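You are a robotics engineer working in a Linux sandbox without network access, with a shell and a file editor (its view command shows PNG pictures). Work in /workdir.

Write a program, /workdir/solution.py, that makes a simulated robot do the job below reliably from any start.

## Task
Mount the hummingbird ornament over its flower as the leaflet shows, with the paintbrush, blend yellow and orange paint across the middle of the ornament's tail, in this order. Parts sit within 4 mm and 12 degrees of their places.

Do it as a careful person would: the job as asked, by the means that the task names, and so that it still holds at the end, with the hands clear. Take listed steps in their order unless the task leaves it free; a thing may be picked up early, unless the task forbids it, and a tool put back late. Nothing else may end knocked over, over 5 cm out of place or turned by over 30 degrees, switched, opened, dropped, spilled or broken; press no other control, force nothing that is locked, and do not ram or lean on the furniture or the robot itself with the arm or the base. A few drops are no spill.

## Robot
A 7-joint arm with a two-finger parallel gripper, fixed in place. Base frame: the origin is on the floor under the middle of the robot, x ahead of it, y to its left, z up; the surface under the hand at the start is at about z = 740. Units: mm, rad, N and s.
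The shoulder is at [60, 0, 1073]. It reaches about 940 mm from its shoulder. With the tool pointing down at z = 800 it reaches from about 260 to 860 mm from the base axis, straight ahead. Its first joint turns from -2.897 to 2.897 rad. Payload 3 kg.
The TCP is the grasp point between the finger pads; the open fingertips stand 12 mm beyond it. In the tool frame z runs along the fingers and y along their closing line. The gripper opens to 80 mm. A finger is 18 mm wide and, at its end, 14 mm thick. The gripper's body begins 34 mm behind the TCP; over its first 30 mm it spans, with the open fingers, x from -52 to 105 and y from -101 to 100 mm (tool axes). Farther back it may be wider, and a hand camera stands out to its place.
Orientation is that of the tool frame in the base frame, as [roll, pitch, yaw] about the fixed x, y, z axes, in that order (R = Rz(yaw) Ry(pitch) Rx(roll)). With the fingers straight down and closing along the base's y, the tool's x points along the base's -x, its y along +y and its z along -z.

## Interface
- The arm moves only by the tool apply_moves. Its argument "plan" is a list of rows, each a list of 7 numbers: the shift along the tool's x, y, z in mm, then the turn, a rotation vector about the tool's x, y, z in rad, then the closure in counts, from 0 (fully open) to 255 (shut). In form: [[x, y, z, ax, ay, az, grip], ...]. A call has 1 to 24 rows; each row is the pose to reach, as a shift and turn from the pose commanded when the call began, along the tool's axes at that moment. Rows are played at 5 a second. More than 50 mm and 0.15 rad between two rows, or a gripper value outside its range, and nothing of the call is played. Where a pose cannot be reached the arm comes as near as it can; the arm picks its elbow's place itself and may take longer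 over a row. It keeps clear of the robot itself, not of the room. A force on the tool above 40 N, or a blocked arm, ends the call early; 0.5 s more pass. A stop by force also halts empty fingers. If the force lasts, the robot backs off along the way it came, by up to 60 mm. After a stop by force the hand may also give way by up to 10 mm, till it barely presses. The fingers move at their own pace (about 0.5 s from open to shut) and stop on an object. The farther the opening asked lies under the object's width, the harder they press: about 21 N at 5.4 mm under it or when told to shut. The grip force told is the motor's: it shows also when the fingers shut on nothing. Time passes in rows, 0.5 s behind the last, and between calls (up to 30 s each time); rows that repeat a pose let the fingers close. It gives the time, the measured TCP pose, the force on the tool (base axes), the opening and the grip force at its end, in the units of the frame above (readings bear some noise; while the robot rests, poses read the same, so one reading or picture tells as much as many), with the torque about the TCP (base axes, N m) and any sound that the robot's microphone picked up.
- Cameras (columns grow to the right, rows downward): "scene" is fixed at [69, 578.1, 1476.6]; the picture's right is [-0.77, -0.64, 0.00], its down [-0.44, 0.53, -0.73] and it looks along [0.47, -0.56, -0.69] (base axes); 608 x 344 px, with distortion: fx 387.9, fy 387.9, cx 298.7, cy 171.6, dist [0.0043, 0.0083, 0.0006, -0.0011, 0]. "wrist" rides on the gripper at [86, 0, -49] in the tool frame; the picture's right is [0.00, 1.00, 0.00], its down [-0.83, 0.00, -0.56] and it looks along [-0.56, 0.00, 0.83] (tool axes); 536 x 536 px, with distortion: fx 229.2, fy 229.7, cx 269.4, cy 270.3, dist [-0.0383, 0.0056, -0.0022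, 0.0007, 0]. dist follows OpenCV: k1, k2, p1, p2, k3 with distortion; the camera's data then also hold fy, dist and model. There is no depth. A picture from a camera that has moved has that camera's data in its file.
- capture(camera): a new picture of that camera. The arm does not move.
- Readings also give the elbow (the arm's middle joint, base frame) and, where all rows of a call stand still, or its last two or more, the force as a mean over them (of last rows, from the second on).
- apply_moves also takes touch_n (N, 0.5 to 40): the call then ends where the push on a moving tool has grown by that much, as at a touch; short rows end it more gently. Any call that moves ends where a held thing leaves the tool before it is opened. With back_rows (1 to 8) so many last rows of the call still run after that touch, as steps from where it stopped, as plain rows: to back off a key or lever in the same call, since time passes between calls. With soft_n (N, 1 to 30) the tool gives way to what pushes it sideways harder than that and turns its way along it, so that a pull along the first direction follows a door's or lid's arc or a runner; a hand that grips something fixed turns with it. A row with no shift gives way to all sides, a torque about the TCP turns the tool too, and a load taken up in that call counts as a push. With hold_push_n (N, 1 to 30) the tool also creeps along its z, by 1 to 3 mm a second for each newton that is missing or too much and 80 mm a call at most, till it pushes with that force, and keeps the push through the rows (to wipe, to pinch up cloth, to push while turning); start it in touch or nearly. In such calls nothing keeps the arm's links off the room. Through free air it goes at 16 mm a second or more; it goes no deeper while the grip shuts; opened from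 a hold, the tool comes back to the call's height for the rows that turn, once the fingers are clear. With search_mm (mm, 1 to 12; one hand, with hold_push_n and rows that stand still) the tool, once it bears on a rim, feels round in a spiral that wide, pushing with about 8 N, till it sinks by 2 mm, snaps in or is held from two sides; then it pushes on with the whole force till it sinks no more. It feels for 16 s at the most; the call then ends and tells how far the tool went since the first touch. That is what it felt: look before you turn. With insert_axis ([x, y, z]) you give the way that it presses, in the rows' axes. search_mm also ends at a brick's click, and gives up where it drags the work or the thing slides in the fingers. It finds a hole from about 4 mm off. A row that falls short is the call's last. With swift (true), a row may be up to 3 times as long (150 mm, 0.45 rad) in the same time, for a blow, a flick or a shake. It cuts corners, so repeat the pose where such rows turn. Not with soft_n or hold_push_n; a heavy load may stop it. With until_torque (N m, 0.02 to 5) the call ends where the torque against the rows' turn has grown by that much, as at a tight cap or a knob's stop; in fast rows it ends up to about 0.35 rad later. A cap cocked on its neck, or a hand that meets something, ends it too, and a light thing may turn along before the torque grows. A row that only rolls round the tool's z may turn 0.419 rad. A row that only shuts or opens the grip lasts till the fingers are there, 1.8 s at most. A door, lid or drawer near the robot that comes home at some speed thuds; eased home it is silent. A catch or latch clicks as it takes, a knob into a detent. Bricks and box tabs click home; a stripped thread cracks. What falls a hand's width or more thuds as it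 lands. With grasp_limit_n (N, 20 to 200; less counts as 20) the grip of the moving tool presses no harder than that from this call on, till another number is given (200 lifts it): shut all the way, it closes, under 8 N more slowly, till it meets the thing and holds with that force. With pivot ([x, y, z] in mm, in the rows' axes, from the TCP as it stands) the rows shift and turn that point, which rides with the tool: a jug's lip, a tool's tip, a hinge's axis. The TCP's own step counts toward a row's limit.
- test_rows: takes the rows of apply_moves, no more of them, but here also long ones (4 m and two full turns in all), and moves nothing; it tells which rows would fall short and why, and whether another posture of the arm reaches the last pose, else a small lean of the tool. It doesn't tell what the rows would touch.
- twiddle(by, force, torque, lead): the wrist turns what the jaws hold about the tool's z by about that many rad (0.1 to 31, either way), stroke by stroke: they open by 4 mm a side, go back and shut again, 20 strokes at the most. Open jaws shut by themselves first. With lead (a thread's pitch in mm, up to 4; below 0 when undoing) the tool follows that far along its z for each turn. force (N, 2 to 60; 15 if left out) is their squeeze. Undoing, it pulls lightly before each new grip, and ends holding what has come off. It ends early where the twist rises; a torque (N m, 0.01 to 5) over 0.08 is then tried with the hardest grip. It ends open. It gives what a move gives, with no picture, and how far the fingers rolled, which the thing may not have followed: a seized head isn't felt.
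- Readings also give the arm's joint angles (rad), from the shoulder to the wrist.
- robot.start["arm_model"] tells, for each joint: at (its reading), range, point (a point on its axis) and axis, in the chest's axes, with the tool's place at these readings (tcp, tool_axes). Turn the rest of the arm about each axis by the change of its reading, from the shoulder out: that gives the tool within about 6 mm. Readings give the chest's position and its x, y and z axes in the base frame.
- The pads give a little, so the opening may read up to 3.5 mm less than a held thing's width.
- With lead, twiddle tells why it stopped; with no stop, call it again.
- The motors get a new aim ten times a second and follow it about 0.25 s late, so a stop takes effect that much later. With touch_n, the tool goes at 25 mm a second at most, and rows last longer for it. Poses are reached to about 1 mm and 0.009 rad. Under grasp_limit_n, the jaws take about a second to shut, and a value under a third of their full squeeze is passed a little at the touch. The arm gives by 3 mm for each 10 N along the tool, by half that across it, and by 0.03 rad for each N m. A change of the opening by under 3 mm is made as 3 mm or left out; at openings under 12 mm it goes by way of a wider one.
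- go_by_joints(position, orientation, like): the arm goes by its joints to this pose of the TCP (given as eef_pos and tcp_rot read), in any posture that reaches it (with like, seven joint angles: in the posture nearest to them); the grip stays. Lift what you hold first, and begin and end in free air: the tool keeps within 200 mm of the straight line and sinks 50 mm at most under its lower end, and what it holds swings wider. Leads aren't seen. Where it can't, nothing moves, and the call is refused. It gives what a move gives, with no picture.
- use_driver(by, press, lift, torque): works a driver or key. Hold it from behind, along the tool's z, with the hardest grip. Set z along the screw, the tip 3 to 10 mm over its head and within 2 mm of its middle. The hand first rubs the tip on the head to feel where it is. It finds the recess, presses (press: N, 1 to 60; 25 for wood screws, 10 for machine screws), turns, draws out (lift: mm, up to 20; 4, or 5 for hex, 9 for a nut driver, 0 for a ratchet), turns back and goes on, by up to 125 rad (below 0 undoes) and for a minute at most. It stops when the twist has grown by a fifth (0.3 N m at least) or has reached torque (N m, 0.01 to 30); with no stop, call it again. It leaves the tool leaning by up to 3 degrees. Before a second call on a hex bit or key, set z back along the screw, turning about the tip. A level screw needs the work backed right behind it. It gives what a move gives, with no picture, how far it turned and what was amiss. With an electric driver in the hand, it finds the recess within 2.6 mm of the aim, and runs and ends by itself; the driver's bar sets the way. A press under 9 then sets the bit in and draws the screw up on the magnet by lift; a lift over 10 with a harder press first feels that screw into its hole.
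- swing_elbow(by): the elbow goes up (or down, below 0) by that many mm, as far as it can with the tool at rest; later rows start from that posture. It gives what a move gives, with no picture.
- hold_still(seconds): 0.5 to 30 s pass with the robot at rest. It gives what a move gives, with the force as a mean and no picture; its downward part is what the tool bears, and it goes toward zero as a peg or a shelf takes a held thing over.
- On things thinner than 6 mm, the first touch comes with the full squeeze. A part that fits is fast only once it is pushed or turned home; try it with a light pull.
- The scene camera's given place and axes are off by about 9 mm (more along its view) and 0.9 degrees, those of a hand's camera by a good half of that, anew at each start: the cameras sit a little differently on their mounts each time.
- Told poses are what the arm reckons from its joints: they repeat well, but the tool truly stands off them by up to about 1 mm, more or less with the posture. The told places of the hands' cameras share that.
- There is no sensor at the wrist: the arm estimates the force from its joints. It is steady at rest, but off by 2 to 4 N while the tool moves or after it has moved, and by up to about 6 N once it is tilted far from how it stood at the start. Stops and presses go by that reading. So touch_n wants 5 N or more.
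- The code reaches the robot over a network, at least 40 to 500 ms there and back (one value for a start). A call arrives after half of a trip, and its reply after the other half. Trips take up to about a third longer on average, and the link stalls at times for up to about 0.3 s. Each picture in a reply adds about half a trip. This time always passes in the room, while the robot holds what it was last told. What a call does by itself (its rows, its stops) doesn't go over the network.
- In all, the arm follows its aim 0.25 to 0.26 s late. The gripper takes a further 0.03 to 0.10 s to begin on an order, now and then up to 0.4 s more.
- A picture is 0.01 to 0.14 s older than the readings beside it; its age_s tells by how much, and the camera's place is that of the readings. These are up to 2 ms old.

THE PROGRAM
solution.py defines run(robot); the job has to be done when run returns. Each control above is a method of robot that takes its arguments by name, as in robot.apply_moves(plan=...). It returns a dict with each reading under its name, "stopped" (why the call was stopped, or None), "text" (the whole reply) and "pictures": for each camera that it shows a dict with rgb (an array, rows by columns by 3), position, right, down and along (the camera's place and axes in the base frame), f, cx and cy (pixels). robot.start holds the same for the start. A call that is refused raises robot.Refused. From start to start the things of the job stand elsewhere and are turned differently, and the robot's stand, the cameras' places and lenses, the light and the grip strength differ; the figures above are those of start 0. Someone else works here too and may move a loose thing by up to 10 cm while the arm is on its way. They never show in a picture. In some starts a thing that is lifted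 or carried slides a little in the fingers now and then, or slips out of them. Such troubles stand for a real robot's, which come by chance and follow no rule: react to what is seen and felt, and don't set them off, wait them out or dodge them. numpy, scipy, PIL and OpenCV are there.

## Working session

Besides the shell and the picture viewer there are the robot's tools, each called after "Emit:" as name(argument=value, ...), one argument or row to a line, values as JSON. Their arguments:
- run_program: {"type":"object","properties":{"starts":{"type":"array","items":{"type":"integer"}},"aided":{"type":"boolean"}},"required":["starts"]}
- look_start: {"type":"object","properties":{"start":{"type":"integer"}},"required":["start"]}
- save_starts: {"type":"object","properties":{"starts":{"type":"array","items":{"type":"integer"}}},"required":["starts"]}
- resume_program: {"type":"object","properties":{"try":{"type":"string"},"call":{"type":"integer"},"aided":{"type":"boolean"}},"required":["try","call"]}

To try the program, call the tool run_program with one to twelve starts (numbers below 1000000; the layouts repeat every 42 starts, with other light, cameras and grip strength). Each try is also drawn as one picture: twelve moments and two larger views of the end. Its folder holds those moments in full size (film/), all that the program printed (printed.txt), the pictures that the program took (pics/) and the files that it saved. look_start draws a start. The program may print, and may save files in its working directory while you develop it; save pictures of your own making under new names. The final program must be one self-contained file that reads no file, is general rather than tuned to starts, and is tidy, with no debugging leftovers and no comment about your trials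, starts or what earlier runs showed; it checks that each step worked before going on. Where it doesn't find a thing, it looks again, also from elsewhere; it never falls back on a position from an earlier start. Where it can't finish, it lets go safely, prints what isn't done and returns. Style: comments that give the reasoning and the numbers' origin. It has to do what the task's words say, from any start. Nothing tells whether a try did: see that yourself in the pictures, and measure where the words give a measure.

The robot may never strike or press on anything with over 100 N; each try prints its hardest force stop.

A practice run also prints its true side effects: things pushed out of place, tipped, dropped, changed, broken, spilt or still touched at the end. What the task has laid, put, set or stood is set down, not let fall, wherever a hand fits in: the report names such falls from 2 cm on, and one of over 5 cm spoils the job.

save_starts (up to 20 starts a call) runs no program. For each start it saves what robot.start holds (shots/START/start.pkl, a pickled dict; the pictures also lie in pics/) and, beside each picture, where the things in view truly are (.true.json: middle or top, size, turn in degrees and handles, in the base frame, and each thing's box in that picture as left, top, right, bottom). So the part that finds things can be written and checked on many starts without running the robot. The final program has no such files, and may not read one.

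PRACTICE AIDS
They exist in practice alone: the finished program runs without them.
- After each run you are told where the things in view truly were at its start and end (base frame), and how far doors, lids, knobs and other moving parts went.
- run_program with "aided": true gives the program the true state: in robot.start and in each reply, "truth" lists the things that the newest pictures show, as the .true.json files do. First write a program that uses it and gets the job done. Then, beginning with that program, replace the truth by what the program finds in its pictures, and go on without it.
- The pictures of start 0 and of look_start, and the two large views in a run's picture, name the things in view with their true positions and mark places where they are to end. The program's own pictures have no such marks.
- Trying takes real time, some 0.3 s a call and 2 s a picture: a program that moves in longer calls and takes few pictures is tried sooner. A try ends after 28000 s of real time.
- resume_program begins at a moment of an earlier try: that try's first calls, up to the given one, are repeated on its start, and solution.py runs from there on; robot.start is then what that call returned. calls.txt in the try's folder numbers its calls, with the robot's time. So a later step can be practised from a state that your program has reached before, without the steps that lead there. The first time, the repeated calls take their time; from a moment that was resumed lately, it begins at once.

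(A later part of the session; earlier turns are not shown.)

View /workdir/dev/a.png

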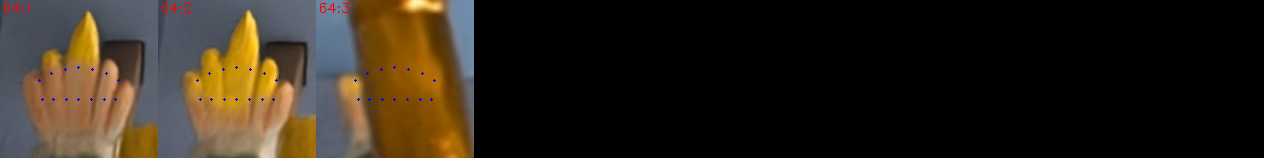

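```bash
cd /workdir; cat src/10_geom.py src/20_room.py src/60_arm.py
```

```text
import collections
import functools
import itertools
import math

import cv2
import numpy as np
from scipy.spatial import ConvexHull, KDTree
from scipy.spatial.transform import Rotation

# Lengths are in mm, angles in rad, and a pose is a 4 x 4 matrix in the base frame.
DEG = math.pi / 180
TABLE = 740.0
X, Y, Z = np.eye(3)


class Setback(Exception):
    """A step did not work out; the caller may look again and retry."""


class Regrip(Setback):
    """The held thing has to be put down and taken anew."""


# ---------------------------------------------------------------------------------------------
# Geometry
# ---------------------------------------------------------------------------------------------

def unit(v):
    v = np.asarray(v, float)
    return v / np.maximum(np.linalg.norm(v, axis=-1, keepdims=True), 1e-12)


def pose(p=(0, 0, 0), rotation=None):
    T = np.eye(4)
    T[:3, 3] = p
    if rotation is not None:
        T[:3, :3] = rotation
    return T


def shift(x=0.0, y=0.0, z=0.0):
    return pose((x, y, z))


def turn(vector):
    return pose(rotation=cv2.Rodrigues(np.asarray(vector, float))[0])


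def inverse(T):
    """Not by transposing, with which rounding errors would grow in poses that are often refined."""
    return np.linalg.inv(T)


def apply(T, points):
    return np.asarray(points, float) @ T[:3, :3].T + T[:3, 3]


def rotvec(T):
    return Rotation.from_matrix(T[:3, :3]).as_rotvec()


def difference(A, B):
    """Distance and angle between two poses."""
    return np.linalg.norm(A[:3, 3] - B[:3, 3]), np.linalg.norm(rotvec(inverse(A) @ B))


def between(A, B, share):
    T = A @ turn(share * rotvec(inverse(A) @ B))
    T[:3, 3] = A[:3, 3] + share * (B[:3, 3] - A[:3, 3])
    return T


def line(A, B, step, turn_step=0.1):
    """Poses from A (left out) to B, at most a step apart."""
    distance, angle = difference(A, B)
    n = max(1, math.ceil(distance / step), math.ceil(angle / turn_step))
    return [between(A, B, k / n) for k in range(1, n + 1)]


def heading(v):
    return math.atan2(v[1], v[0])


def angle_between(a, b):
    return math.atan2(np.linalg.norm(np.cross(a, b)), np.dot(a, b))


def wrap(angle):
    return (angle + math.pi) % (2 * math.pi) - math.pi


def frame(p, z_axis, y_axis):
    """The pose at p with this z axis and a y axis as near as possible to the given one."""
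    z = unit(z_axis)
    x = unit(np.cross(y_axis, z))
    return pose(p, np.c_[x, np.cross(z, x), z])


def rolled(T, y_axis):
    """A pose turned about its x, till its y is as near as possible to the given axis."""
    return frame(T[:3, 3], T[:3, 0], y_axis) @ turn(-90 * DEG * Y)


# Fingers straight down, camera on the side of the base's -x.
DOWN = pose(rotation=np.diag([-1.0, 1.0, -1.0]))


# ---------------------------------------------------------------------------------------------
# Kinematics. The link lengths are those of robot.start["arm_model"], turned back to zero
# readings. The third joint is held at zero, which is the elbow-up posture.
# ---------------------------------------------------------------------------------------------

SHOULDER = np.array([60.0, 0.0, 1073.0])
UPPER, FORE, ELBOW_OFFSET, WRIST_OFFSET, WRIST_TO_TCP = 316.0, 384.0, 82.5, 88.0, 207.0
# Inside the joints' ranges, and clear of the stretched elbow (0.467) and straight wrist (0).
JOINT_LOW = np.array([-2.6, -1.0, -1.0, 0.55, -2.4, 0.22, -3.55])
JOINT_HIGH = np.array([2.6, 1.65, 1.0, 2.92, 2.4, 3.0, 1.98])
# Work is planned within those limits; corrections and routes may pass them by this much.
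JOINT_SLACK = np.array([0.1, 0.1, 0.1, 0.05, 0.1, 0.1, 0.08])


def forward(q):
    T = pose(SHOULDER) @ turn(q[0] * Z) @ turn(q[1] * Y) @ turn(q[2] * Z)
    T = T @ shift(ELBOW_OFFSET, 0, UPPER) @ turn(q[3] * Y) @ shift(-ELBOW_OFFSET, 0, FORE)
    T = T @ turn(q[4] * Z) @ turn(q[5] * Y) @ shift(-WRIST_OFFSET, 0, WRIST_TO_TCP)
    return T @ turn(q[6] * Z)


def posture(T):
    """Joint angles, elbow and wrist centre for a tool pose; None if it is out of reach.

    The wrist centre stands off the tool's axis towards the forearm, and the forearm's
    direction follows from the wrist centre, so the two are iterated."""
    upper, fore = math.hypot(UPPER, ELBOW_OFFSET), math.hypot(FORE, ELBOW_OFFSET)
    upper_kink, fore_kink = math.atan2(ELBOW_OFFSET, UPPER), math.atan2(ELBOW_OFFSET, FORE)
    z = T[:3, 2]
    hub = T[:3, 3] - WRIST_TO_TCP * z - SHOULDER
    side = -unit(hub - (hub @ z) * z)
    for _ in range(20):
        wrist = hub + WRIST_OFFSET * side
        reach, q1 = np.linalg.norm(wrist), heading(wrist)
        cosine = (reach ** 2 - upper ** 2 - fore ** 2) / (2 * upper * fore)
        bend = math.acos(max(-1.0, min(1.0, cosine)))
        lean = (math.acos(wrist[2] / reach)
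                - math.atan2(fore * math.sin(bend), upper + fore * math.cos(bend)))
        q2, q4 = lean - upper_kink, bend + upper_kink + fore_kink
        out = np.array([math.cos(q1), math.sin(q1), 0.0])
        forearm = math.sin(q2 + q4) * out + math.cos(q2 + q4) * Z
        change = -unit(forearm - (forearm @ z) * z) - side
        if change @ change < 1e-8:
            break
        side = unit(side + 0.8 * change)
    else:
        return None
    across = np.array([-out[1], out[0], 0.0])
    q5 = math.atan2(z @ across, z @ (math.cos(q2 + q4) * out - math.sin(q2 + q4) * Z))
    q6 = math.acos(max(-1.0, min(1.0, forearm @ z)))
    middle = (JOINT_LOW[6] + JOINT_HIGH[6]) / 2
    q7 = middle + wrap(math.atan2(-side @ T[:3, 1], side @ T[:3, 0]) - middle)
    q = np.array([q1, q2, 0.0, q4, q5, q6, q7])
    if (q < JOINT_LOW - JOINT_SLACK).any() or (q > JOINT_HIGH + JOINT_SLACK).any():
        return None
    return q, SHOULDER + upper * (math.sin(lean) * out + math.cos(lean) * Z), SHOULDER + wrist


def strain(T):
    """Grows from zero as a pose nears a joint's end, the stretched elbow or a straight wrist."""
    found = posture(T)
    if found is None:
        return math.inf
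    q = found[0]
    margin = np.minimum(q - JOINT_LOW, JOINT_HIGH - q)
    return float(np.sum(np.maximum(0, 1 - margin / 0.35) ** 2) + 0.2 * max(0.0, abs(q[4]) - 0.8)
                 + 10 * (margin < 0).any())


# ---------------------------------------------------------------------------------------------
# Keeping clear. Things are clouds of surface points, the hand is a set of boxes in the tool
# frame (low and high corner, from its outline in the scene camera), the arm a few capsules.
# ---------------------------------------------------------------------------------------------

HAND_BOXES = [[(-23, -102, -108), (23, 102, -34)],     # body
              [(-53, -17, -80), (-23, 17, -38)],       # block on its back
              [(23, -8, -95), (72, 8, -62)],           # camera stalk
              [(70, -15, -76), (106, 15, -44)],        # camera
              [(-46, -90, -150), (46, 100, -100)]]     # last link with its lug and cable
CORNER_BITS = np.array([[i, j, k] for i in (0, 1) for j in (0, 1) for k in (0, 1)])


def finger_boxes(gap):
    boxes = []
    for low, high in [((-9, gap / 2, -8), (9, gap / 2 + 14, 12)),
                      ((-11, gap / 2 + 1, -34), (11, gap / 2 + 25, -8))]:
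        boxes += [[low, high], [(low[0], -high[1], low[2]), (high[0], -low[1], high[2])]]
    return boxes


def box_distance(boxes, points):
    """Least distance of the points from the boxes; below zero where one is inside."""
    if not len(points):
        return 100.0
    boxes = np.asarray(boxes, float)
    out = np.maximum(boxes[:, None, 0] - points, points - boxes[:, None, 1])
    return (np.linalg.norm(np.maximum(out, 0), axis=2) + np.minimum(out.max(2), 0)).min()


def height_of(boxes, T):
    """Height of the boxes' lowest corner over the table."""
    boxes = np.asarray(boxes, float)
    corners = boxes[:, :1] + CORNER_BITS * (boxes[:, 1:] - boxes[:, :1])
    return apply(T, corners)[..., 2].min() - TABLE


def capsule_distance(a, b, radius, points):
    distance = min(a[2], b[2]) - TABLE
    if len(points):
        share = np.clip((points - a) @ (b - a) / ((b - a) @ (b - a)), 0, 1)
        distance = min(distance, np.linalg.norm(points - a - share[:, None] * (b - a), axis=1).min())
    return distance - radius


def clearance(T, gap, points, load=None, table_under_fingers=True):
    """The least room around hand, arm and load; -inf where the pose is out of reach.

    load is the held thing's (shape, pose in the tool frame)."""
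    found = posture(T)
    if found is None:
        return -math.inf
    _, elbow, wrist = found
    local = apply(inverse(T), points)
    local = local[(np.abs(local - (25, 0, -30)) < (140, 150, 170)).all(1)]
    fingers = finger_boxes(gap)
    room = [box_distance(HAND_BOXES + fingers, local),
            height_of(HAND_BOXES + (fingers if table_under_fingers else []), T)]
    if load is not None:
        shape, grip = load
        room += [box_distance(shape.boxes, apply(inverse(grip), local)),
                 apply(T @ grip, shape.corners)[:, 2].min() - TABLE]
    hub = T[:3, 3] - WRIST_TO_TCP * T[:3, 2]
    # The forearm's shell passes the wrist on one side, up to 130 mm from its centre.
    aside = 72 * unit(np.cross(T[:3, 2], wrist - hub))
    high = points[points[:, 2] > min(hub[2], wrist[2]) - 170]
    for a, b, radius in [(hub + 60 * T[:3, 2], hub - 45 * T[:3, 2], 50),
                         (wrist - aside, wrist + aside, 58), (wrist, elbow, 70),
                         (wrist - aside, elbow, 55), (wrist + aside, elbow, 55)]:
        room.append(capsule_distance(a, b, radius, high))
    return min(room)


def joint_path(start, goal):
    """Tool poses along the straight way between two postures, a row's length apart."""
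    poses, last = [], forward(start)
    for share in np.linspace(0, 1, 2 + int(40 * np.abs(goal - start).max())):
        T = forward(start + share * (goal - start))
        distance, angle = difference(last, T)
        if distance > 24 or angle > 0.09:
            poses.append(T)
            last = T
    return poses + [forward(goal)]


def find_route(start, goal, room):
    """Poses that lead from start to goal with room(pose) to spare all the way; None if none do.

    The way is up, across and down, as low as it may be. Where that is blocked, as by the
    leaflet, it goes by a pose drawn in towards the robot. The way up or down may be tight,
    if it has to be, and is then slower."""
    def ramp(T, height, wanted):
        top = shift(z=max(0.0, height - T[2, 3])) @ T
        poses = line(T, top, 2 * wanted) if top[2, 3] > T[2, 3] else []
        least = min(room(T) - 2.5, wanted)
        return (top, poses) if room(top) >= 18 and all(room(P) >= least for P in poses) else (None, [])

    for wanted, drawn_in in itertools.product((9.5, 3.5), (False, True)):
        for height in (0, 830, 870, 910, 950, 1000, 1060):
            (a, up), (b, down) = ramp(start, height, wanted), ramp(goal, height, wanted)
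            if a is None or b is None:
                continue
            stops = [posture(a)[0], posture(b)[0]]
            if drawn_in:
                stops[1:1] = [np.array([q[0], 0, 0, 2.0, 0, 1.14, q[6]]) for q in stops]
            across = [T for p, q in zip(stops, stops[1:]) for T in joint_path(p, q)]
            if all(room(T) >= 18 for T in across):
                return up + across + down[-2::-1] + ([goal] if down else [])
    return None


# ---------------------------------------------------------------------------------------------
# The arm
# ---------------------------------------------------------------------------------------------

class Arm:
    """Moves are given as poses in the base frame and sent as rows from the measured pose."""

    def __init__(self, robot):
        self.robot = robot
        self.reading = robot.start
        self.closure = 0
        self.mount_samples = []
        self.mount = Mount(inverse(self.pose) @ told_camera(robot.start["pictures"]["wrist"]))

    @property
    def pose(self):
        return pose(self.reading["eef_pos"], Rotation.from_euler("xyz", self.reading["tcp_rot"]).as_matrix())

    @property
    def gap(self):
        return float(self.reading["finger_gap"])

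    @property
    def force(self):
        return np.array(self.reading["contact_force"], float)

    def play(self, poses, origin=None, **options):
        """Plays the poses, one a row. False if a touch, a force or the arm's reach ended it.

        origin is the present pose where a picture has told it better than the readings do."""
        for first in range(0, len(poses), 24):
            here = inverse(self.pose if origin is None else origin if first == 0 else poses[first - 1])
            rows = [[*map(float, (here @ T)[:3, 3]), *map(float, rotvec(here @ T)), self.closure]
                    for T in poses[first:first + 24]]
            self.reading = self.robot.apply_moves(plan=rows, **options)
            if self.reading["stopped"] or "out of reach" in self.reading["text"]:
                return False
        return True

    def slide(self, goal, step=20.0, origin=None, **options):
        return self.play(line(self.pose if origin is None else origin, goal, step), origin, **options)

    def set_gap(self, gap, **options):
        self.closure = int(round(255 * (1 - min(max(gap, 0), 80) / 80)))
        self.play([self.pose], **options)

    def wait(self):
        self.reading = self.robot.hold_still(seconds=1.0)

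    def go(self, goal, room):
        route = find_route(self.pose, goal, room)
        if route is None:
            raise Setback("no free way for the arm")
        if not self.play(route):
            raise Setback("the arm was stopped on its way")
        self.keep_elbow_up(room)

    def keep_elbow_up(self, room):
        """The arm's own choice of elbow drifts; bring it back to the posture planned with."""
        found = posture(self.pose)
        if found is not None and np.linalg.norm(found[1] - self.reading["elbow"]) > 70 and room(self.pose) > 15:
            try:
                self.reading = self.robot.go_by_joints(
                    position=self.reading["eef_pos"], orientation=self.reading["tcp_rot"],
                    like=found[0].tolist())
            except self.robot.Refused:
                pass

    def look(self):
        picture = self.robot.capture(camera="wrist")["pictures"]["wrist"]
        if not self.mount.calibrated:
            # eef_pos is noisy by some tenths of a mm, so the told mount is averaged.
            self.mount_samples.append(inverse(self.pose) @ told_camera(picture))
            samples = np.array(self.mount_samples)
            self.mount.told = pose(samples[:, :3, 3].mean(0),
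                                   Rotation.from_matrix(samples[:, :3, :3]).mean().as_matrix())
        return View(picture, self.mount, self.gap)

    def aimed_at(self, target, distance, azimuth, tilt):
        """The tool pose whose camera sees the target along a line tilted towards the azimuth."""
        T = turn(azimuth * Z) @ turn((math.acos(self.mount.told[2, 2]) - tilt) * Y) @ DOWN
        T[:3, 3] = np.asarray(target) - apply(T @ self.mount.told, (0, 0, distance))
        return T
```

```bash
cd /workdir; cat src/75_job.py
```

```text
# ---------------------------------------------------------------------------------------------
# Looking for things
# ---------------------------------------------------------------------------------------------

class Finder:
    def __init__(self, robot):
        self.arm = Arm(robot)
        fixed = told_camera(robot.start["pictures"]["scene"])
        self.scene = Scene(fixed[:3, 3])
        # The hand may start beside the table, but the fixed camera is aimed at the work.
        self.work_azimuth = heading(apply(fixed, (TABLE - fixed[2, 3]) / fixed[2, 2] * Z) - SHOULDER)
        self.survey_offsets = itertools.cycle(np.array([0, 10, -5, 5, -10]) * DEG)
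        self.held = self.grasp = self.grip = None       # grip: the held thing's pose in the tool frame
        self.lost_at = {}
        self.searches, self.moves = collections.Counter(), collections.Counter()

    def room(self):
        points, gap = self.scene.cloud(), self.arm.gap
        load = (SHAPES[self.held], self.grip) if self.held else None
        return lambda T: clearance(T, gap, points, load)

    def go(self, T):
        self.arm.go(T, self.room())

    def load(self, view):
        return [(SHAPES[self.held], view.tool @ self.grip)] if self.held else []

    def look(self):
        view = self.arm.look()
        if view.mount.calibrated:
            self.scene.watch(view, self.load(view))
        return view

    def look_aside(self, view):
        """Blanks the held thing out of a view that is to be searched for others."""
        for shape, T in self.load(view):
            view.unhidden()[cv2.dilate(view.silhouette(shape.pieces, T), np.ones((9, 9), np.uint8)) > 0] = 0
        return view

    def look_at(self, target, distance=170, tilt=10, side=0, drawback=lambda eye: 0.0):
        """A picture from as near to the given distance and angles (degrees) as the arm gets.
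        drawback gives a further cost for the camera's place."""
        outward, options = heading(target - SHOULDER), []
        for a, t, extra in itertools.product(range(-180, 180, 15), range(0, 80, 10), (0, 40, 90, 160)):
            T = self.arm.aimed_at(target, distance + extra, outward + a * DEG, t * DEG)
            options.append((abs(wrap((a - side) * DEG)) + abs(t - tilt) / 40 + extra / 80 + strain(T)
                            + drawback((T @ self.arm.mount.told)[:3, 3]), T))
        room = self.room()
        for _, T in sorted(options, key=lambda option: option[0]):
            if strain(T) < 10 and room(T) > 22 and find_route(self.arm.pose, T, room):
                self.go(T)
                return self.look_aside(self.look())
        raise Setback("no place to look from")

    def overview(self):
        """Pictures of the whole table from high above all things, each time from other places."""
        offset = next(self.survey_offsets)
        azimuth = self.work_azimuth + offset
        first = apply(shift(SHOULDER[0], 0, TABLE) @ turn(azimuth * Z), 470 * X)
        self.go(self.arm.aimed_at(first, 480, azimuth, 10 * DEG))
        views, visited = [self.look_aside(self.arm.look())], [first]
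        while True:
            targets = [target for target in survey_targets(Evidence(views), offset)
                       if np.linalg.norm(visited - target[0], axis=1).min() > 60]
            if not targets:
                return views
            place, azimuth, tilt = min(targets, key=lambda t: np.linalg.norm(t[0] - visited[-1]))
            visited.append(place)
            T = self.arm.aimed_at(place, 420, azimuth, tilt)
            if self.room()(T) > 30:
                self.go(T)
                views.append(self.look_aside(self.arm.look()))

    def get_bearings(self):
        """Charts the table, calibrates the hand camera on the plinth, and charts it again."""
        scene, views = self.scene, self.overview()
        scene.chart(views)
        for name in ("leaflet", "plinth"):
            if name not in scene.poses:
                raise Setback(f"the {name} is not to be seen")
        scene.add_wall()
        close = [self.look_at(scene.middle("plinth") + 10 * Z, *angles) for angles in [
            (220, 20, -60), (150, 10, -90), (150, 45, 0), (150, 10, 90), (160, 40, 60)]]
        T = scene.poses["plinth"]
        wide = [view for view in views
                if sample(view.unhidden(), view.project(apply(T, PLINTH.corners))).min() > 0.9]
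        # From far to near, since the camera's error shifts the nearest pictures most.
        T, _ = calibrate(wide + close[:1], PLINTH, T)
        T, support = calibrate(wide + close, PLINTH, T)
        if support < 0.7:
            self.arm.mount.error = np.eye(4)
            raise Setback("the hand camera could not be calibrated")
        self.arm.mount.calibrated = True
        leaflet = scene.poses["leaflet"]
        scene.chart(views + close)
        scene.poses.setdefault("leaflet", leaflet)
        scene.note("plinth", T)

    def find(self, name):
        """Gets a thing's pose from close pictures: at its last place, then all over the table."""
        near = self.scene.middle(name) if name in self.scene.poses else self.lost_at.pop(name, None)
        for _ in range(3):
            if near is not None and self.find_near(name, near):
                return
            T, quality = self.scene.seek(name, self.overview())
            near = apply(T, SHAPES[name].middle) if quality > GOOD - 0.15 else None
        raise Setback(f"the {name} is not to be found")

    def find_near(self, name, near):
        """Height and tilt have to be triangulated, so up to three pictures are taken from well
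        apart. A repeated search looks from other sides."""
        scene, shape, views, length = self.scene, SHAPES[name], [], np.zeros(3)
        offset = (0, 25, -25, 50, -50)[self.searches[name] % 5]
        self.searches[name] += 1

        def too_close(eye):
            """From 1 where the eye adds nothing, to 0 where it adds 35 degrees of parallax."""
            sights = np.array([view.camera[:3, 3] for view in views] + [eye]) - near
            sights -= np.outer(sights @ length, length)
            return max(0.0, 1 - max(angle_between(sights[-1], sight) for sight in sights) / (35 * DEG))

        for tilt, side in [(15, 0), (40, 60), (40, -60)]:
            views.append(self.look_at(near, 175, tilt, side + offset, lambda eye: 5 * too_close(eye)))
            T, quality = self.refit(name, views)
            # A leaf on its back looks much like one the right way up, so both are tried.
            if quality < 0.8 or shape is LEAF:
                T, quality = max((T, quality), scene.seek(name, views, near, 200), key=lambda option: option[1])
            if quality > GOOD:
                near = apply(T, shape.middle)
                length = T[:3, 0] * (shape is BRUSH)    # a step along the brush shows nothing new
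                measured = name in ALWAYS_FLAT or too_close(views[-1].camera[:3, 3]) < 0.3
                if len(views) == 3 or (quality > 0.8 and measured):
                    scene.note(name, T)
                    if shape is POST:
                        self.orient_post(views)
                    return True
        return False

    def orient_post(self, views):
        """The post's outline is the same both ways round. So one of its ends is looked at: the
        socket in its top is darker than the wood round it by a factor of 1.8 or more."""
        T = self.scene.poses["post"]
        ends = sorted([T, T @ end_over_end(POST_LENGTH)], key=lambda E: E[:3, 2] @ (unit(T[:3, 3] - SHOULDER) - Z))
        for k in range(5):
            for view, (E, other) in itertools.product(views, (ends, ends[::-1])):
                inside = apply(E, border(1.5, 1.5, POST_LENGTH))
                around = apply(E, border(4.8, 4.8, POST_LENGTH))
                if (unit(view.camera[:3, 3] - inside[0]) @ E[:3, 2] > 0.55
                        and in_sight(view, inside, self.scene.known("post")).all()):
                    hole, wood = (sample(chroma(view)[2].copy(), view.project(p)) for p in (inside, around))
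                    has_socket = np.median(wood) - np.percentile(hole, 20) > math.log(1.4)
                    self.scene.poses["post"] = E if has_socket else other
                    return
            E = ends[k % 2]
            side = wrap(heading(-E[:3, 2]) - heading(E[:3, 3] - SHOULDER)) / DEG
            tilt = min(angle_between(E[:3, 2], Z) / DEG, 55 + 5 * k)
            views = [self.look_at(apply(E, POST_LENGTH * Z), 150, tilt, side)]
        raise Setback("the ends of the post cannot be seen")

    @staticmethod
    def stands(name, T):
        return name in ALWAYS_FLAT or (name not in ("bird", "brush") and upright(T) and T[2, 3] < TABLE + 7)

    def refit(self, name, views):
        """Refines a known pose; one view cannot tell height and tilt, so it leaves them."""
        T = self.scene.poses.get(name)
        if T is None:
            return None, 0.0
        freedom = FLAT if len(views) == 1 or self.stands(name, T) else FREE
        return settle(Evidence(views, self.scene.known(name)), SHAPES[name], T, freedom, views)


# ---------------------------------------------------------------------------------------------
# Taking and putting down. A use is a function that gives the cost of a grasp for the step that
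# follows the taking; inf where that grasp will not do.
# ---------------------------------------------------------------------------------------------

class Handler(Finder):
    def fetch(self, name, use):
        """Takes a thing in a way that suits the use. Where it lies so that no such grasp is to be
        had, it is first put down nearer, or nearer to upright."""
        for _ in range(5):
            self.find(name)
            options = self.grasp_options(name)
            best, choice = 10, None
            for cost, grasp in options:
                if cost < best and (total := cost + use(grasp)) < best:
                    best, choice = total, grasp
            if choice is not None:
                return self.take(name, choice)
            if options:
                self.move(name, options, use)
            else:
                self.make_room(name)
        raise Setback(f"the {name} cannot be held as it has to be")

    def grasp_options(self, name, *ignored):
        """The grasps that can be had of a thing as it lies, (cost, grasp), the cheapest first."""
        T, shape, points = self.scene.poses[name], SHAPES[name], self.scene.cloud(name, *ignored)
        options = [(grasp.cost + pose_cost(T @ entry(grasp), grasp, points), grasp)
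                   for grasp in grasps_of(shape) + makeshift_grasps_of(shape)]
        return sorted((option for option in options if option[0] < math.inf), key=lambda option: option[0])

    def move(self, name, options, use):
        grasp, T = self.plan_resting(name, options, use)
        self.take(name, grasp)
        self.put_down(T)

    def make_room(self, name):
        """Moves away another of the loose parts, if that is what keeps the hand from a thing."""
        for other in SEATS:
            if other in self.scene.poses and other not in self.scene.mounted + [name] and self.grasp_options(name, other):
                self.find(other)
                return self.move(other, self.grasp_options(other), lambda grasp: 0.0)
        raise Setback(f"the hand cannot get at the {name}")

    def free_places(self, name, count=3):
        """Clear places on the table where the arm is nimble, the nearest to the plinth first."""
        scene = self.scene
        places = grid(range(-700, 701, 25), range(-700, 701, 25), TABLE)
        radius = np.linalg.norm((places - SHOULDER)[:, :2], axis=1)
        keep = (np.abs(radius - 520) < 140) & scene.on_table(places, 110) & (np.abs(np.arctan2(
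            places[:, 1], places[:, 0])) < 110 * DEG)
        places, radius = places[keep], radius[keep]
        room = KDTree(scene.cloud(name)[:, :2]).query(places[:, :2])[0] - SHAPES[name].radius
        costs = (np.linalg.norm(places - scene.poses["plinth"][:3, 3], axis=1) / 5 + np.abs(radius - 520) / 3
                 - np.minimum(room, 110) + 1000 * (room < 20))
        chosen = []
        for _ in range(count):
            chosen.append(places[costs.argmin()])
            costs[np.linalg.norm(places - chosen[-1], axis=1) < 100] = math.inf
        return chosen

    def plan_resting(self, name, options, use):
        """Picks one of the options (cost, grasp), and a pose on the table to put the thing in.
        Best is one from which it can be taken for the use; else it should end nearer upright."""
        shape, points, places = SHAPES[name], self.scene.cloud(name), self.free_places(name)
        useful = ([grasp for grasp in grasps_of(shape) if grasp.cost < 1 and use(grasp) < 10]
                  or [grasp for grasp in grasps_of(shape) if grasp.cost >= 1 and use(grasp) < 10])
        # Only upright does a thing surely stay as it is put; the flower may rest on any petal.
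        plans, insistence = [], 1 + 5 * (self.moves[name] + (shape is FLOWER))
        self.moves[name] += 1
        for stance in stances_of(shape):
            holds = list(itertools.islice((option for option in options
                                           if fits_over_table(stance.pose @ option[1].tool, option[1])), 12))
            if holds:
                onward = [grasp for grasp in useful if fits_over_table(stance.rest @ grasp.tool, grasp)]
                lean = 1 - stance.rest[2, 2]
                cost = 0.3 * stance.fall + (min(insistence * lean, 5.5) if onward else 6 + 10 * lean)
                foreseen = onward[::1 + len(onward) // 12] if stance.fall < 0.1 else []
                plans.append((cost, stance.pose, holds, foreseen))
        best, choice = math.inf, None
        for least, start, holds, onward in sorted(plans, key=lambda plan: plan[0]):
            for place, yaw in itertools.product(places, YAWS[::3]):
                if least + holds[0][0] + 0.8 >= best:
                    break
                T = shift(*place[:2]) @ yaw @ start
                cost, grasp = min(((least + cost + pose_cost(T @ grasp.tool, grasp, points), grasp)
                                   for cost, grasp in holds), key=lambda option: option[0])
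                if onward and cost < best:
                    cost += min([5] + [pose_cost(T @ other.tool, other, points) for other in onward])
                if cost < best:
                    best, choice = cost, (grasp, T)
        if choice is None:
            raise Setback(f"no way to move the {name}")
        return choice

    def take(self, name, grasp):
        arm, scene = self.arm, self.scene
        planned = scene.poses[name]
        arm.set_gap(grasp.opening)
        self.go(planned @ entry(grasp) @ shift(z=-APPROACH))
        view = self.look()
        T, quality = self.refit(name, [view])
        distance, angle = difference(T, planned)
        if quality < GOOD - 0.1 or distance > 8 or angle > 12 * DEG:
            raise Setback(f"the {name} is not where it was")
        scene.note(name, T)
        goal = scene.poses[name] @ entry(grasp)
        way = line(view.tool, goal @ shift(z=-30), 8) + line(goal @ shift(z=-30), goal, 3)
        arm.play(way, view.tool, touch_n=8)
        if difference(arm.pose, goal)[0] > 3:
            arm.slide(arm.pose @ shift(z=-30))
            raise Setback(f"the fingers met something on their way to the {name}")
        # Closing centres the part between the pads and lines it up with them; the rest of the
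        # arm's error stays in the grip.
        error = inverse(goal) @ arm.look().tool
        arm.set_gap(0, grasp_limit_n=GRIP_FORCE)
        self.grip = inverse(grasp.tool @ shift(error[0, 3], 0, error[2, 3]) @ turn(rotvec(error)[1] * Y))
        self.held, self.grasp = name, grasp
        del scene.poses[name]
        if not max(grasp.width - 5, EMPTY) < arm.gap < grasp.width + 3.5:
            self.let_go()
            raise Setback(f"the fingers did not close on the {name}")
        self.lift(20)

    def lift(self, guided):
        """Straight up: slowly over the length that a seat may guide it, then till it is clear."""
        start, room = self.arm.pose, self.room()
        top = next((h for h in range(int(guided) + 20, 100, 10) if room(shift(z=h) @ start) > 10), guided + 20)
        slow_end = shift(z=guided) @ start
        if not self.arm.play(line(start, slow_end, 3) + line(slow_end, shift(z=top) @ start, 8)):
            raise Setback(f"the {self.held} did not come up")

    def check_grip(self, view, height=None):
        """Sees how the held thing sits in the fingers now."""
        if self.arm.gap < EMPTY:
            raise Setback(f"the {self.held} has slipped out")
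        kind = {"brush": HeldBrush, "post": HeldRod, "stem": HeldRod}.get(self.held, HeldPart)
        grip, quality = kind(view, SHAPES[self.held], self.grip, self.scene.known()).fit(height)
        if quality < kind.least_quality:
            raise Regrip(f"the {self.held} is not as it should be in the fingers")
        self.grip = grip

    def put_down(self, T):
        """Lowers the held thing into a pose till it touches, and lets go."""
        arm = self.arm
        self.go(shift(z=30) @ T @ inverse(self.grip))
        view = self.look()
        try:
            self.check_grip(view)
        except Regrip:
            pass        # however it sits, the touch ends the way down
        goal = T @ inverse(self.grip)
        if height_of(HAND_BOXES, goal) < 2:
            goal = shift(z=-30) @ view.tool
        # The way ends 3 mm low, or where the fingertips would meet the table.
        low = shift(z=-min(3.0, height_of(finger_boxes(self.grasp.opening), goal) - 0.5)) @ goal
        over = shift(z=12) @ low
        arm.play(line(view.tool, over, 4) + line(over, low, 1), view.tool, touch_n=5.5)
        self.let_go()

    def lay_aside(self, use):
        name = self.held
        self.put_down(self.plan_resting(name, [(0.0, self.present_grasp())], use)[1])

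    def present_grasp(self):
        return self.grasp._replace(tool=inverse(self.grip))

    def let_go(self):
        """Opens the fingers and draws the hand back along them."""
        arm = self.arm
        self.scene.note(self.held, arm.pose @ self.grip)
        self.held = None
        arm.set_gap(self.grasp.opening)
        start = arm.pose
        arm.play(line(start, start @ shift(z=-20), 4) + line(start @ shift(z=-20), start @ shift(z=-APPROACH), 9),
                 touch_n=12)

    def take_stock(self):
        """After a setback: if the fingers are empty, the thing lies somewhere below them."""
        self.arm.wait()
        if self.held and self.arm.gap < EMPTY:
            self.lost_at[self.held] = np.r_[(self.arm.pose @ self.grip)[:2, 3], TABLE]
            self.held = None
        if self.room()(self.arm.pose) < 10:
            self.arm.slide(shift(z=25) @ self.arm.pose, 4, touch_n=10)
```

```bash
cd /workdir; cat src/80_mount.py src/90_run.py
```

```text
# ---------------------------------------------------------------------------------------------
# Mounting the parts
# ---------------------------------------------------------------------------------------------

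HOVER = 12.0        # from this high the camera sees under the part to the mouth of its seat
# The seats have 1 mm of play, so tries 0.8 mm apart leave no gap. The tries reach farther along
# the camera's view, where a picture tells least.
TRIES = sorted(grid(np.arange(-3, 4) * 0.8, np.arange(-2, 3) * 0.8, 0), key=lambda p: math.hypot(p[0], 1.4 * p[1]))


class Assembler(Handler):
    def seat_pose(self, name, height=0.0):
        """Where a part belongs, or so much farther up its holder. The holder's measured pose
        gives the place, the plinth the turn."""
        seat = SEATS[name]
        T = self.scene.poses[seat.holder] @ shift(z=height) @ seat.place
        return T if seat.holder == "plinth" else pose(T[:3, 3], (self.seat_pose(seat.holder) @ seat.place)[:3, :3])

    def true_place(self, name):
        """Where a part belongs when post and stem stand straight."""
        return self.scene.poses[name] if name == "plinth" else self.true_place(SEATS[name].holder) @ SEATS[name].place

    def tool_at(self, name, way, height):
        return self.seat_pose(name, height) @ way @ inverse(self.grip)

    def height_over_seat(self, name, way):
        return (self.arm.pose @ self.grip @ inverse(way))[2, 3] - self.seat_pose(name)[2, 3]

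    def ways_in(self, name, grasp, points, margin=2.0):
        """How a part can be mounted with a grasp, the cheapest first: (cost, turn, height of the
        release). The palm may meet the stem before a leaf is down; the leaf then slides the rest."""
        ways, seat = [], SEATS[name]
        for way in seat.turns:
            T = self.seat_pose(name) @ way @ grasp.tool
            if T[2, 2] > 0.1 or clearance(shift(z=seat.travel + HOVER + 10) @ T, grasp.width, points) < margin + 2:
                ways.append((math.inf, way, 0))
                continue
            # From less than 25 degrees above it, the camera misjudges how far off the mouth is.
            eye = apply(shift(z=HOVER) @ T, self.arm.mount.told[:3, 3]) - self.seat_pose(name)[:3, 3]
            blind = 5 * max(0.0, math.sin(25 * DEG) - unit(eye)[2])
            ways.append(min(((pose_cost(shift(z=early) @ T, grasp, points, margin) + blind + 0.05 * early, way, early)
                             for early in ((0, 3, 6, 9, 12) if SHAPES[name] is LEAF else (0,))),
                            key=lambda option: option[0]))
        if name == "flower":
            # Its eight petals do not tell how its square socket lies, so two turns are needed.
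            pairs = [[a, b] for a, b in zip(ways, ways[1:] + ways[:1])]
            return sorted(min(pairs, key=lambda pair: pair[0][0] + pair[1][0]), key=lambda option: -option[0])
        return [min(ways, key=lambda option: option[0])]

    def mounting_use(self, name):
        points, costs = self.scene.cloud(name), {}

        def use(grasp):
            key = grasp.tool.tobytes()
            if key not in costs:
                costs[key] = self.ways_in(name, grasp, points)[0][0] if grasp.cost < MOVING_ONLY else math.inf
            return costs[key]

        return use

    def sight(self, name, views, T, spread, starts):
        """Fits a thing near a pose; returns its pose and the share of its outline that is seen.

        Parallel edges are easily taken for each other, so the fit is begun from several sides:
        from the pose itself, and from each of the starts (changes of it) both ways."""
        hiding = self.scene.known(name) + self.load(views[-1])
        fits = [fit(views, SHAPES[name], T, spread, T, hiding, (4, 3, 2, 2), start)
                for start in [np.zeros(6), *starts, *np.negative(starts)]]
        return max([(fits[0][0], fits[0][1] + 0.04)] + fits[1:], key=lambda option: option[1])

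    def sight_plinth(self, view):
        """The fit leaves room for the arm's own error in height and tilt, which a low view would
        otherwise take for a shift; that part of it is then dropped."""
        before = self.scene.poses["plinth"]
        T, support = self.sight("plinth", [view], before, (2, 2, 0.5, 0.003, 0.003, 0.03), 4 * np.eye(6)[:2])
        if support > 0.6:
            change = inverse(before) @ T
            self.scene.note("plinth", before @ shift(*change[:2, 3]) @ turn(rotvec(change)[2] * Z))
        return support > 0.6

    def sight_holder(self, name, view):
        """Updates plinth and holder from the picture that also shows the held part, so that the
        camera's remaining error is the same for both. False if the holder's top is not seen."""
        scene, holder = self.scene, SEATS[name].holder
        if not self.sight_plinth(view):
            self.find("plinth")
            raise Setback("the plinth was not where it had been")
        if holder == "plinth":
            return True
        whole = in_sight(view, apply(scene.poses[holder], SHAPES[holder].marks[-1]), self.load(view)).all()
        if whole:
            # Post and stem have 1 mm of play in holes 16 mm deep, so they may lean by 3.5 degrees.
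            T, support = self.sight(holder, [view], self.seat_pose(holder), (0.5, 0.5, 0, 0.03, 0.03, 0.05),
                                    0.04 * np.eye(6)[3:5])
        else:
            T, support = self.sight(holder, [view], scene.poses[holder], (0.3, 0.3, 0, 0.008, 0.008, 0.02), [])
        if support > 0.6:
            scene.poses[holder] = T
        return whole and support > 0.6

    def approach(self, name, way):
        """Stops high up and to one side, where the held part cannot hide its holder."""
        high, room = self.tool_at(name, way, SEATS[name].travel + 45), self.room()
        aside = unit(np.cross(Z, apply(high, self.arm.mount.told[:3, 3]) - high[:3, 3]))
        self.go(max((pose(side * aside) @ high for side in (35, -35)), key=lambda T: min(room(T), 30) - strain(T)))
        view = self.look()
        self.check_grip(view)
        if not self.sight_holder(name, view):
            self.confirm(SEATS[name].holder)
        self.go(self.tool_at(name, way, SEATS[name].travel + HOVER + 5))

    def align(self, name, way):
        """Brings the held part over the mouth of its seat; returns the tool's pose."""
        for _ in range(5):
            view = self.look()
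            self.check_grip(view)
            self.sight_holder(name, view)
            goal = self.tool_at(name, way, SEATS[name].travel + HOVER)
            distance, angle = difference(view.tool @ self.grip, goal @ self.grip)
            if distance < 1.2 and angle < 1.5 * DEG:
                return view.tool
            if min(map(self.room(), line(view.tool, goal, 8))) < 2:
                raise Regrip(f"the {name} has turned too far in the fingers")
            if not self.arm.slide(goal, 4, view.tool, touch_n=9):
                self.lift(10)
                raise Regrip(f"the {name} met something over its seat")
        raise Setback(f"the {name} could not be lined up")

    def try_mouth(self, name, way, offset, origin):
        """Lowers the part through the mouth of its seat. If it meets the rim, it comes back up
        and the height of that touch is returned."""
        arm, travel = self.arm, SEATS[name].travel
        over, inside = (pose(offset) @ self.tool_at(name, way, travel + h) for h in (3, -8))
        # At 0.8 mm a row, the arm's lag adds only some 3 N to a touch.
        arm.play(line(origin, over, 2.5, 0.06) + line(over, inside, 0.8), origin, touch_n=6)
        if arm.gap < EMPTY:
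            raise Setback(f"the {name} has slipped out")
        height = self.height_over_seat(name, way) - travel
        if height < -6.5:       # more than a picture misjudges the height by
            return None
        arm.slide(shift(z=3 - min(height, 0)) @ arm.pose, 1.5)
        return height

    def enter(self, name, ways):
        """Finds the seat's mouth by eye, and where that misses, by feel; returns the way that fits."""
        arm, travel = self.arm, SEATS[name].travel
        self.approach(name, ways[0][1])
        for offsets in (TRIES[:1], TRIES[:5], TRIES[5:13]):
            for _, way, early in ways:
                origin = self.align(name, way)
                for offset in offsets:
                    sight = turn(heading(apply(origin, arm.mount.told[:3, 3]) - origin[:3, 3]) * Z)
                    touch = self.try_mouth(name, way, apply(sight, offset), origin)
                    if touch is None:
                        return way, early
                    view = arm.look()
                    origin = view.tool
                    # An early touch tells how far from the camera the part is, which no picture
                    # does. A late one may only mean that it has wedged in the mouth.
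                    felt = (arm.pose @ self.grip)[2, 3] - touch if 1 < touch < 4.5 else None
                    self.check_grip(view, felt if len(offsets) == 1 else None)
                arm.slide(shift(z=HOVER - 3) @ arm.pose, 4)
        raise Regrip(f"the {name} does not find its seat")

    def push_home(self, name, way, early):
        """Down along the holder, which now guides the part: till it bears, or to the release height."""
        for force in (7, 12):
            left = self.height_over_seat(name, way)
            if left > early + 2.5:
                down = self.seat_pose(name, early or -4)[:3, 3] - self.seat_pose(name, left)[:3, 3]
                self.arm.slide(pose(down) @ self.arm.pose, 1.5, touch_n=force)

    def straighten(self, name):
        """Sets the holder upright by the part on its top. The upper leaf's weight would tip the
        stem again, so that is first leant the other way over all its play. This levers its foot
        to the leaf's side of the hole, where the wall props it."""
        holder, start = SEATS[name].holder, self.arm.pose
        for lean in (3.7, 0) if name == "flower" else (0,):
            step = (self.true_place(name) @ shift(y=lean))[:3, 3] - self.seat_pose(name)[:3, 3]
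            self.arm.slide(pose(step * (1, 1, 0)) @ start, 0.8, touch_n=6)
        self.scene.poses[holder] = self.true_place(holder)

    def misplacement(self, name, T):
        """How far a part's middle is off its place, and by what angle. The stem's play in its
        hole is no fault of the parts on it."""
        off = apply(T, SHAPES[name].middle) - apply(self.true_place(name), SHAPES[name].middle)
        aside = max(0.0, math.hypot(*off[:2]) - {"flower": 2.0, "upper leaf": 1.2}.get(name, 0.0))
        return math.hypot(aside, off[2]), difference(T, self.true_place(name))[1]

    def before_camera(self, name):
        """Whether the camera has a part's seat near and well within its view."""
        local = apply(inverse(self.arm.pose @ self.arm.mount.told) @ self.seat_pose(name), SHAPES[name].middle)
        return bool(np.linalg.norm(local) < 240 and angle_between(local, Z) < 38 * DEG)

    def confirm(self, name):
        """Looks whether a part sits in its seat. If not, it and what rests on it count as loose."""
        scene, views, T, support = self.scene, [], None, 0.0
        for side in [None] * self.before_camera(name) + [70, -70, 0, 120]:
            view = (self.look() if side is None else
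                    self.look_at(apply(self.seat_pose(name), SHAPES[name].middle), 150, 50, side))
            if not self.sight_plinth(view):
                if side is not None:
                    self.find("plinth")     # someone may have moved it
                    views = []
                continue
            views.append(view)
            T, support = self.sight(name, views, self.seat_pose(name), (1, 1, 3, 0.05, 0.05, 0.1), 2 * np.eye(6)[:3])
            distance, angle = self.misplacement(name, T)
            # The task's 4 mm and 12 degrees, less what one picture, or several, may be off.
            if support > 0.6 and distance < 2.5 + 0.3 * len(views) and angle < (8 + 0.7 * len(views)) * DEG:
                scene.poses[name] = self.seat_pose(name)
                scene.mounted += [name] * (name not in scene.mounted)
                return
        scene.poses[name] = T if support > 0.6 else self.seat_pose(name)
        scene.mounted = [part for part in scene.mounted if name not in (part, SEATS[part].holder)]
        raise Setback(f"the {name} does not sit in its place")

    def confirm_all(self):
        """Post and stem are mostly hidden by now; what they carry tells how they stand."""
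        for name in ("bird", "flower", "upper leaf", "lower leaf"):
            self.confirm(name)

    def take_off(self, name):
        options = self.grasp_options(name)
        self.scene.mounted.remove(name)
        self.move(name, options, self.mounting_use(name))

    def mount(self, name):
        if self.held not in (None, name):
            self.lay_aside(self.mounting_use(self.held))
        if name in self.lost_at and np.linalg.norm((self.lost_at[name] - self.seat_pose(name)[:3, 3])[:2]) < 5:
            del self.lost_at[name]      # lost right over its seat, it may have dropped in
            return self.confirm(name)
        order = list(SEATS)
        if self.held is None:
            # If it has come off again, the later parts are in the hand's way.
            for later in order[:order.index(name):-1]:
                if later in self.scene.mounted:
                    self.take_off(later)
            self.fetch(name, self.mounting_use(name))
        try:
            ways = self.ways_in(name, self.present_grasp(), self.scene.cloud(), 0.3)
            if ways[0][0] == math.inf:
                raise Regrip(f"the {name} cannot be mounted as it is held")
            way, early = self.enter(name, ways)
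        except Regrip:
            self.lay_aside(self.mounting_use(name))
            raise
        self.push_home(name, way, early)
        if name in ("flower", "bird"):
            self.straighten(name)
        self.let_go()
        self.confirm(name)


# ---------------------------------------------------------------------------------------------
# The job
# ---------------------------------------------------------------------------------------------

PATIENCE = 10       # setbacks that one step may have


class Job(Painter):
    def wanting(self):
        """What is still to be done, in its order, as {description: step}."""
        steps = {} if self.arm.mount.calibrated else {"find the things": self.get_bearings}
        for name in SEATS:
            if name not in self.scene.mounted:
                steps[f"mount the {name}"] = functools.partial(self.mount, name)
        for colour in STROKES:
            if colour not in self.painted:
                steps[f"paint the tail {colour}"] = functools.partial(self.paint, colour)
        if self.brush_home is not None:
            steps["put the brush back"] = self.put_brush_back
        steps["check the ornament"] = self.inspect
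        return steps

    def inspect(self):
        self.confirm_all()
        self.stand_clear()

    def stand_clear(self):
        self.look_at(self.scene.middle("plinth"), 380, 20)

    def work(self):
        """Takes the steps till the last has succeeded (True) or one has failed too often."""
        setbacks = collections.Counter()
        while max(setbacks.values(), default=0) < PATIENCE:
            description, step = next(iter(self.wanting().items()))
            trouble = self.attempt(step)
            if trouble is not None:
                print(f"Could not {description}: {trouble}.")
                setbacks[description] += 1
                self.attempt(self.take_stock)
            elif step == self.inspect:
                return True
        return False

    @staticmethod
    def attempt(step):
        """Returns what went wrong, if anything. Nothing may end the program with a part in hand."""
        try:
            step()
        except Exception as trouble:
            return trouble
        return None

    def set_down_anyhow(self):
        """Over a free place, if the arm gets there, and down till something is felt."""
        self.attempt(lambda: self.go(pose(self.free_places(self.held)[0] + 200 * Z, self.arm.pose[:3, :3])))
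        self.arm.slide(shift(z=TABLE - self.arm.pose[2, 3]) @ self.arm.pose, 3, touch_n=6)
        self.let_go()

    def give_up(self):
        """Puts down what is held, in the best way that works, and takes the hand away."""
        for way in [self.put_brush_back] * (self.held == "brush") + [
                lambda: self.lay_aside(lambda grasp: 0.0), self.set_down_anyhow]:
            if self.held is not None:
                self.attempt(way)
        self.attempt(self.stand_clear)


def run(robot):
    job = Job(robot)
    if job.work():
        print("The ornament is mounted and its tail painted.")
    else:
        job.give_up()
        print("Not done:", "; ".join(job.wanting()))
```

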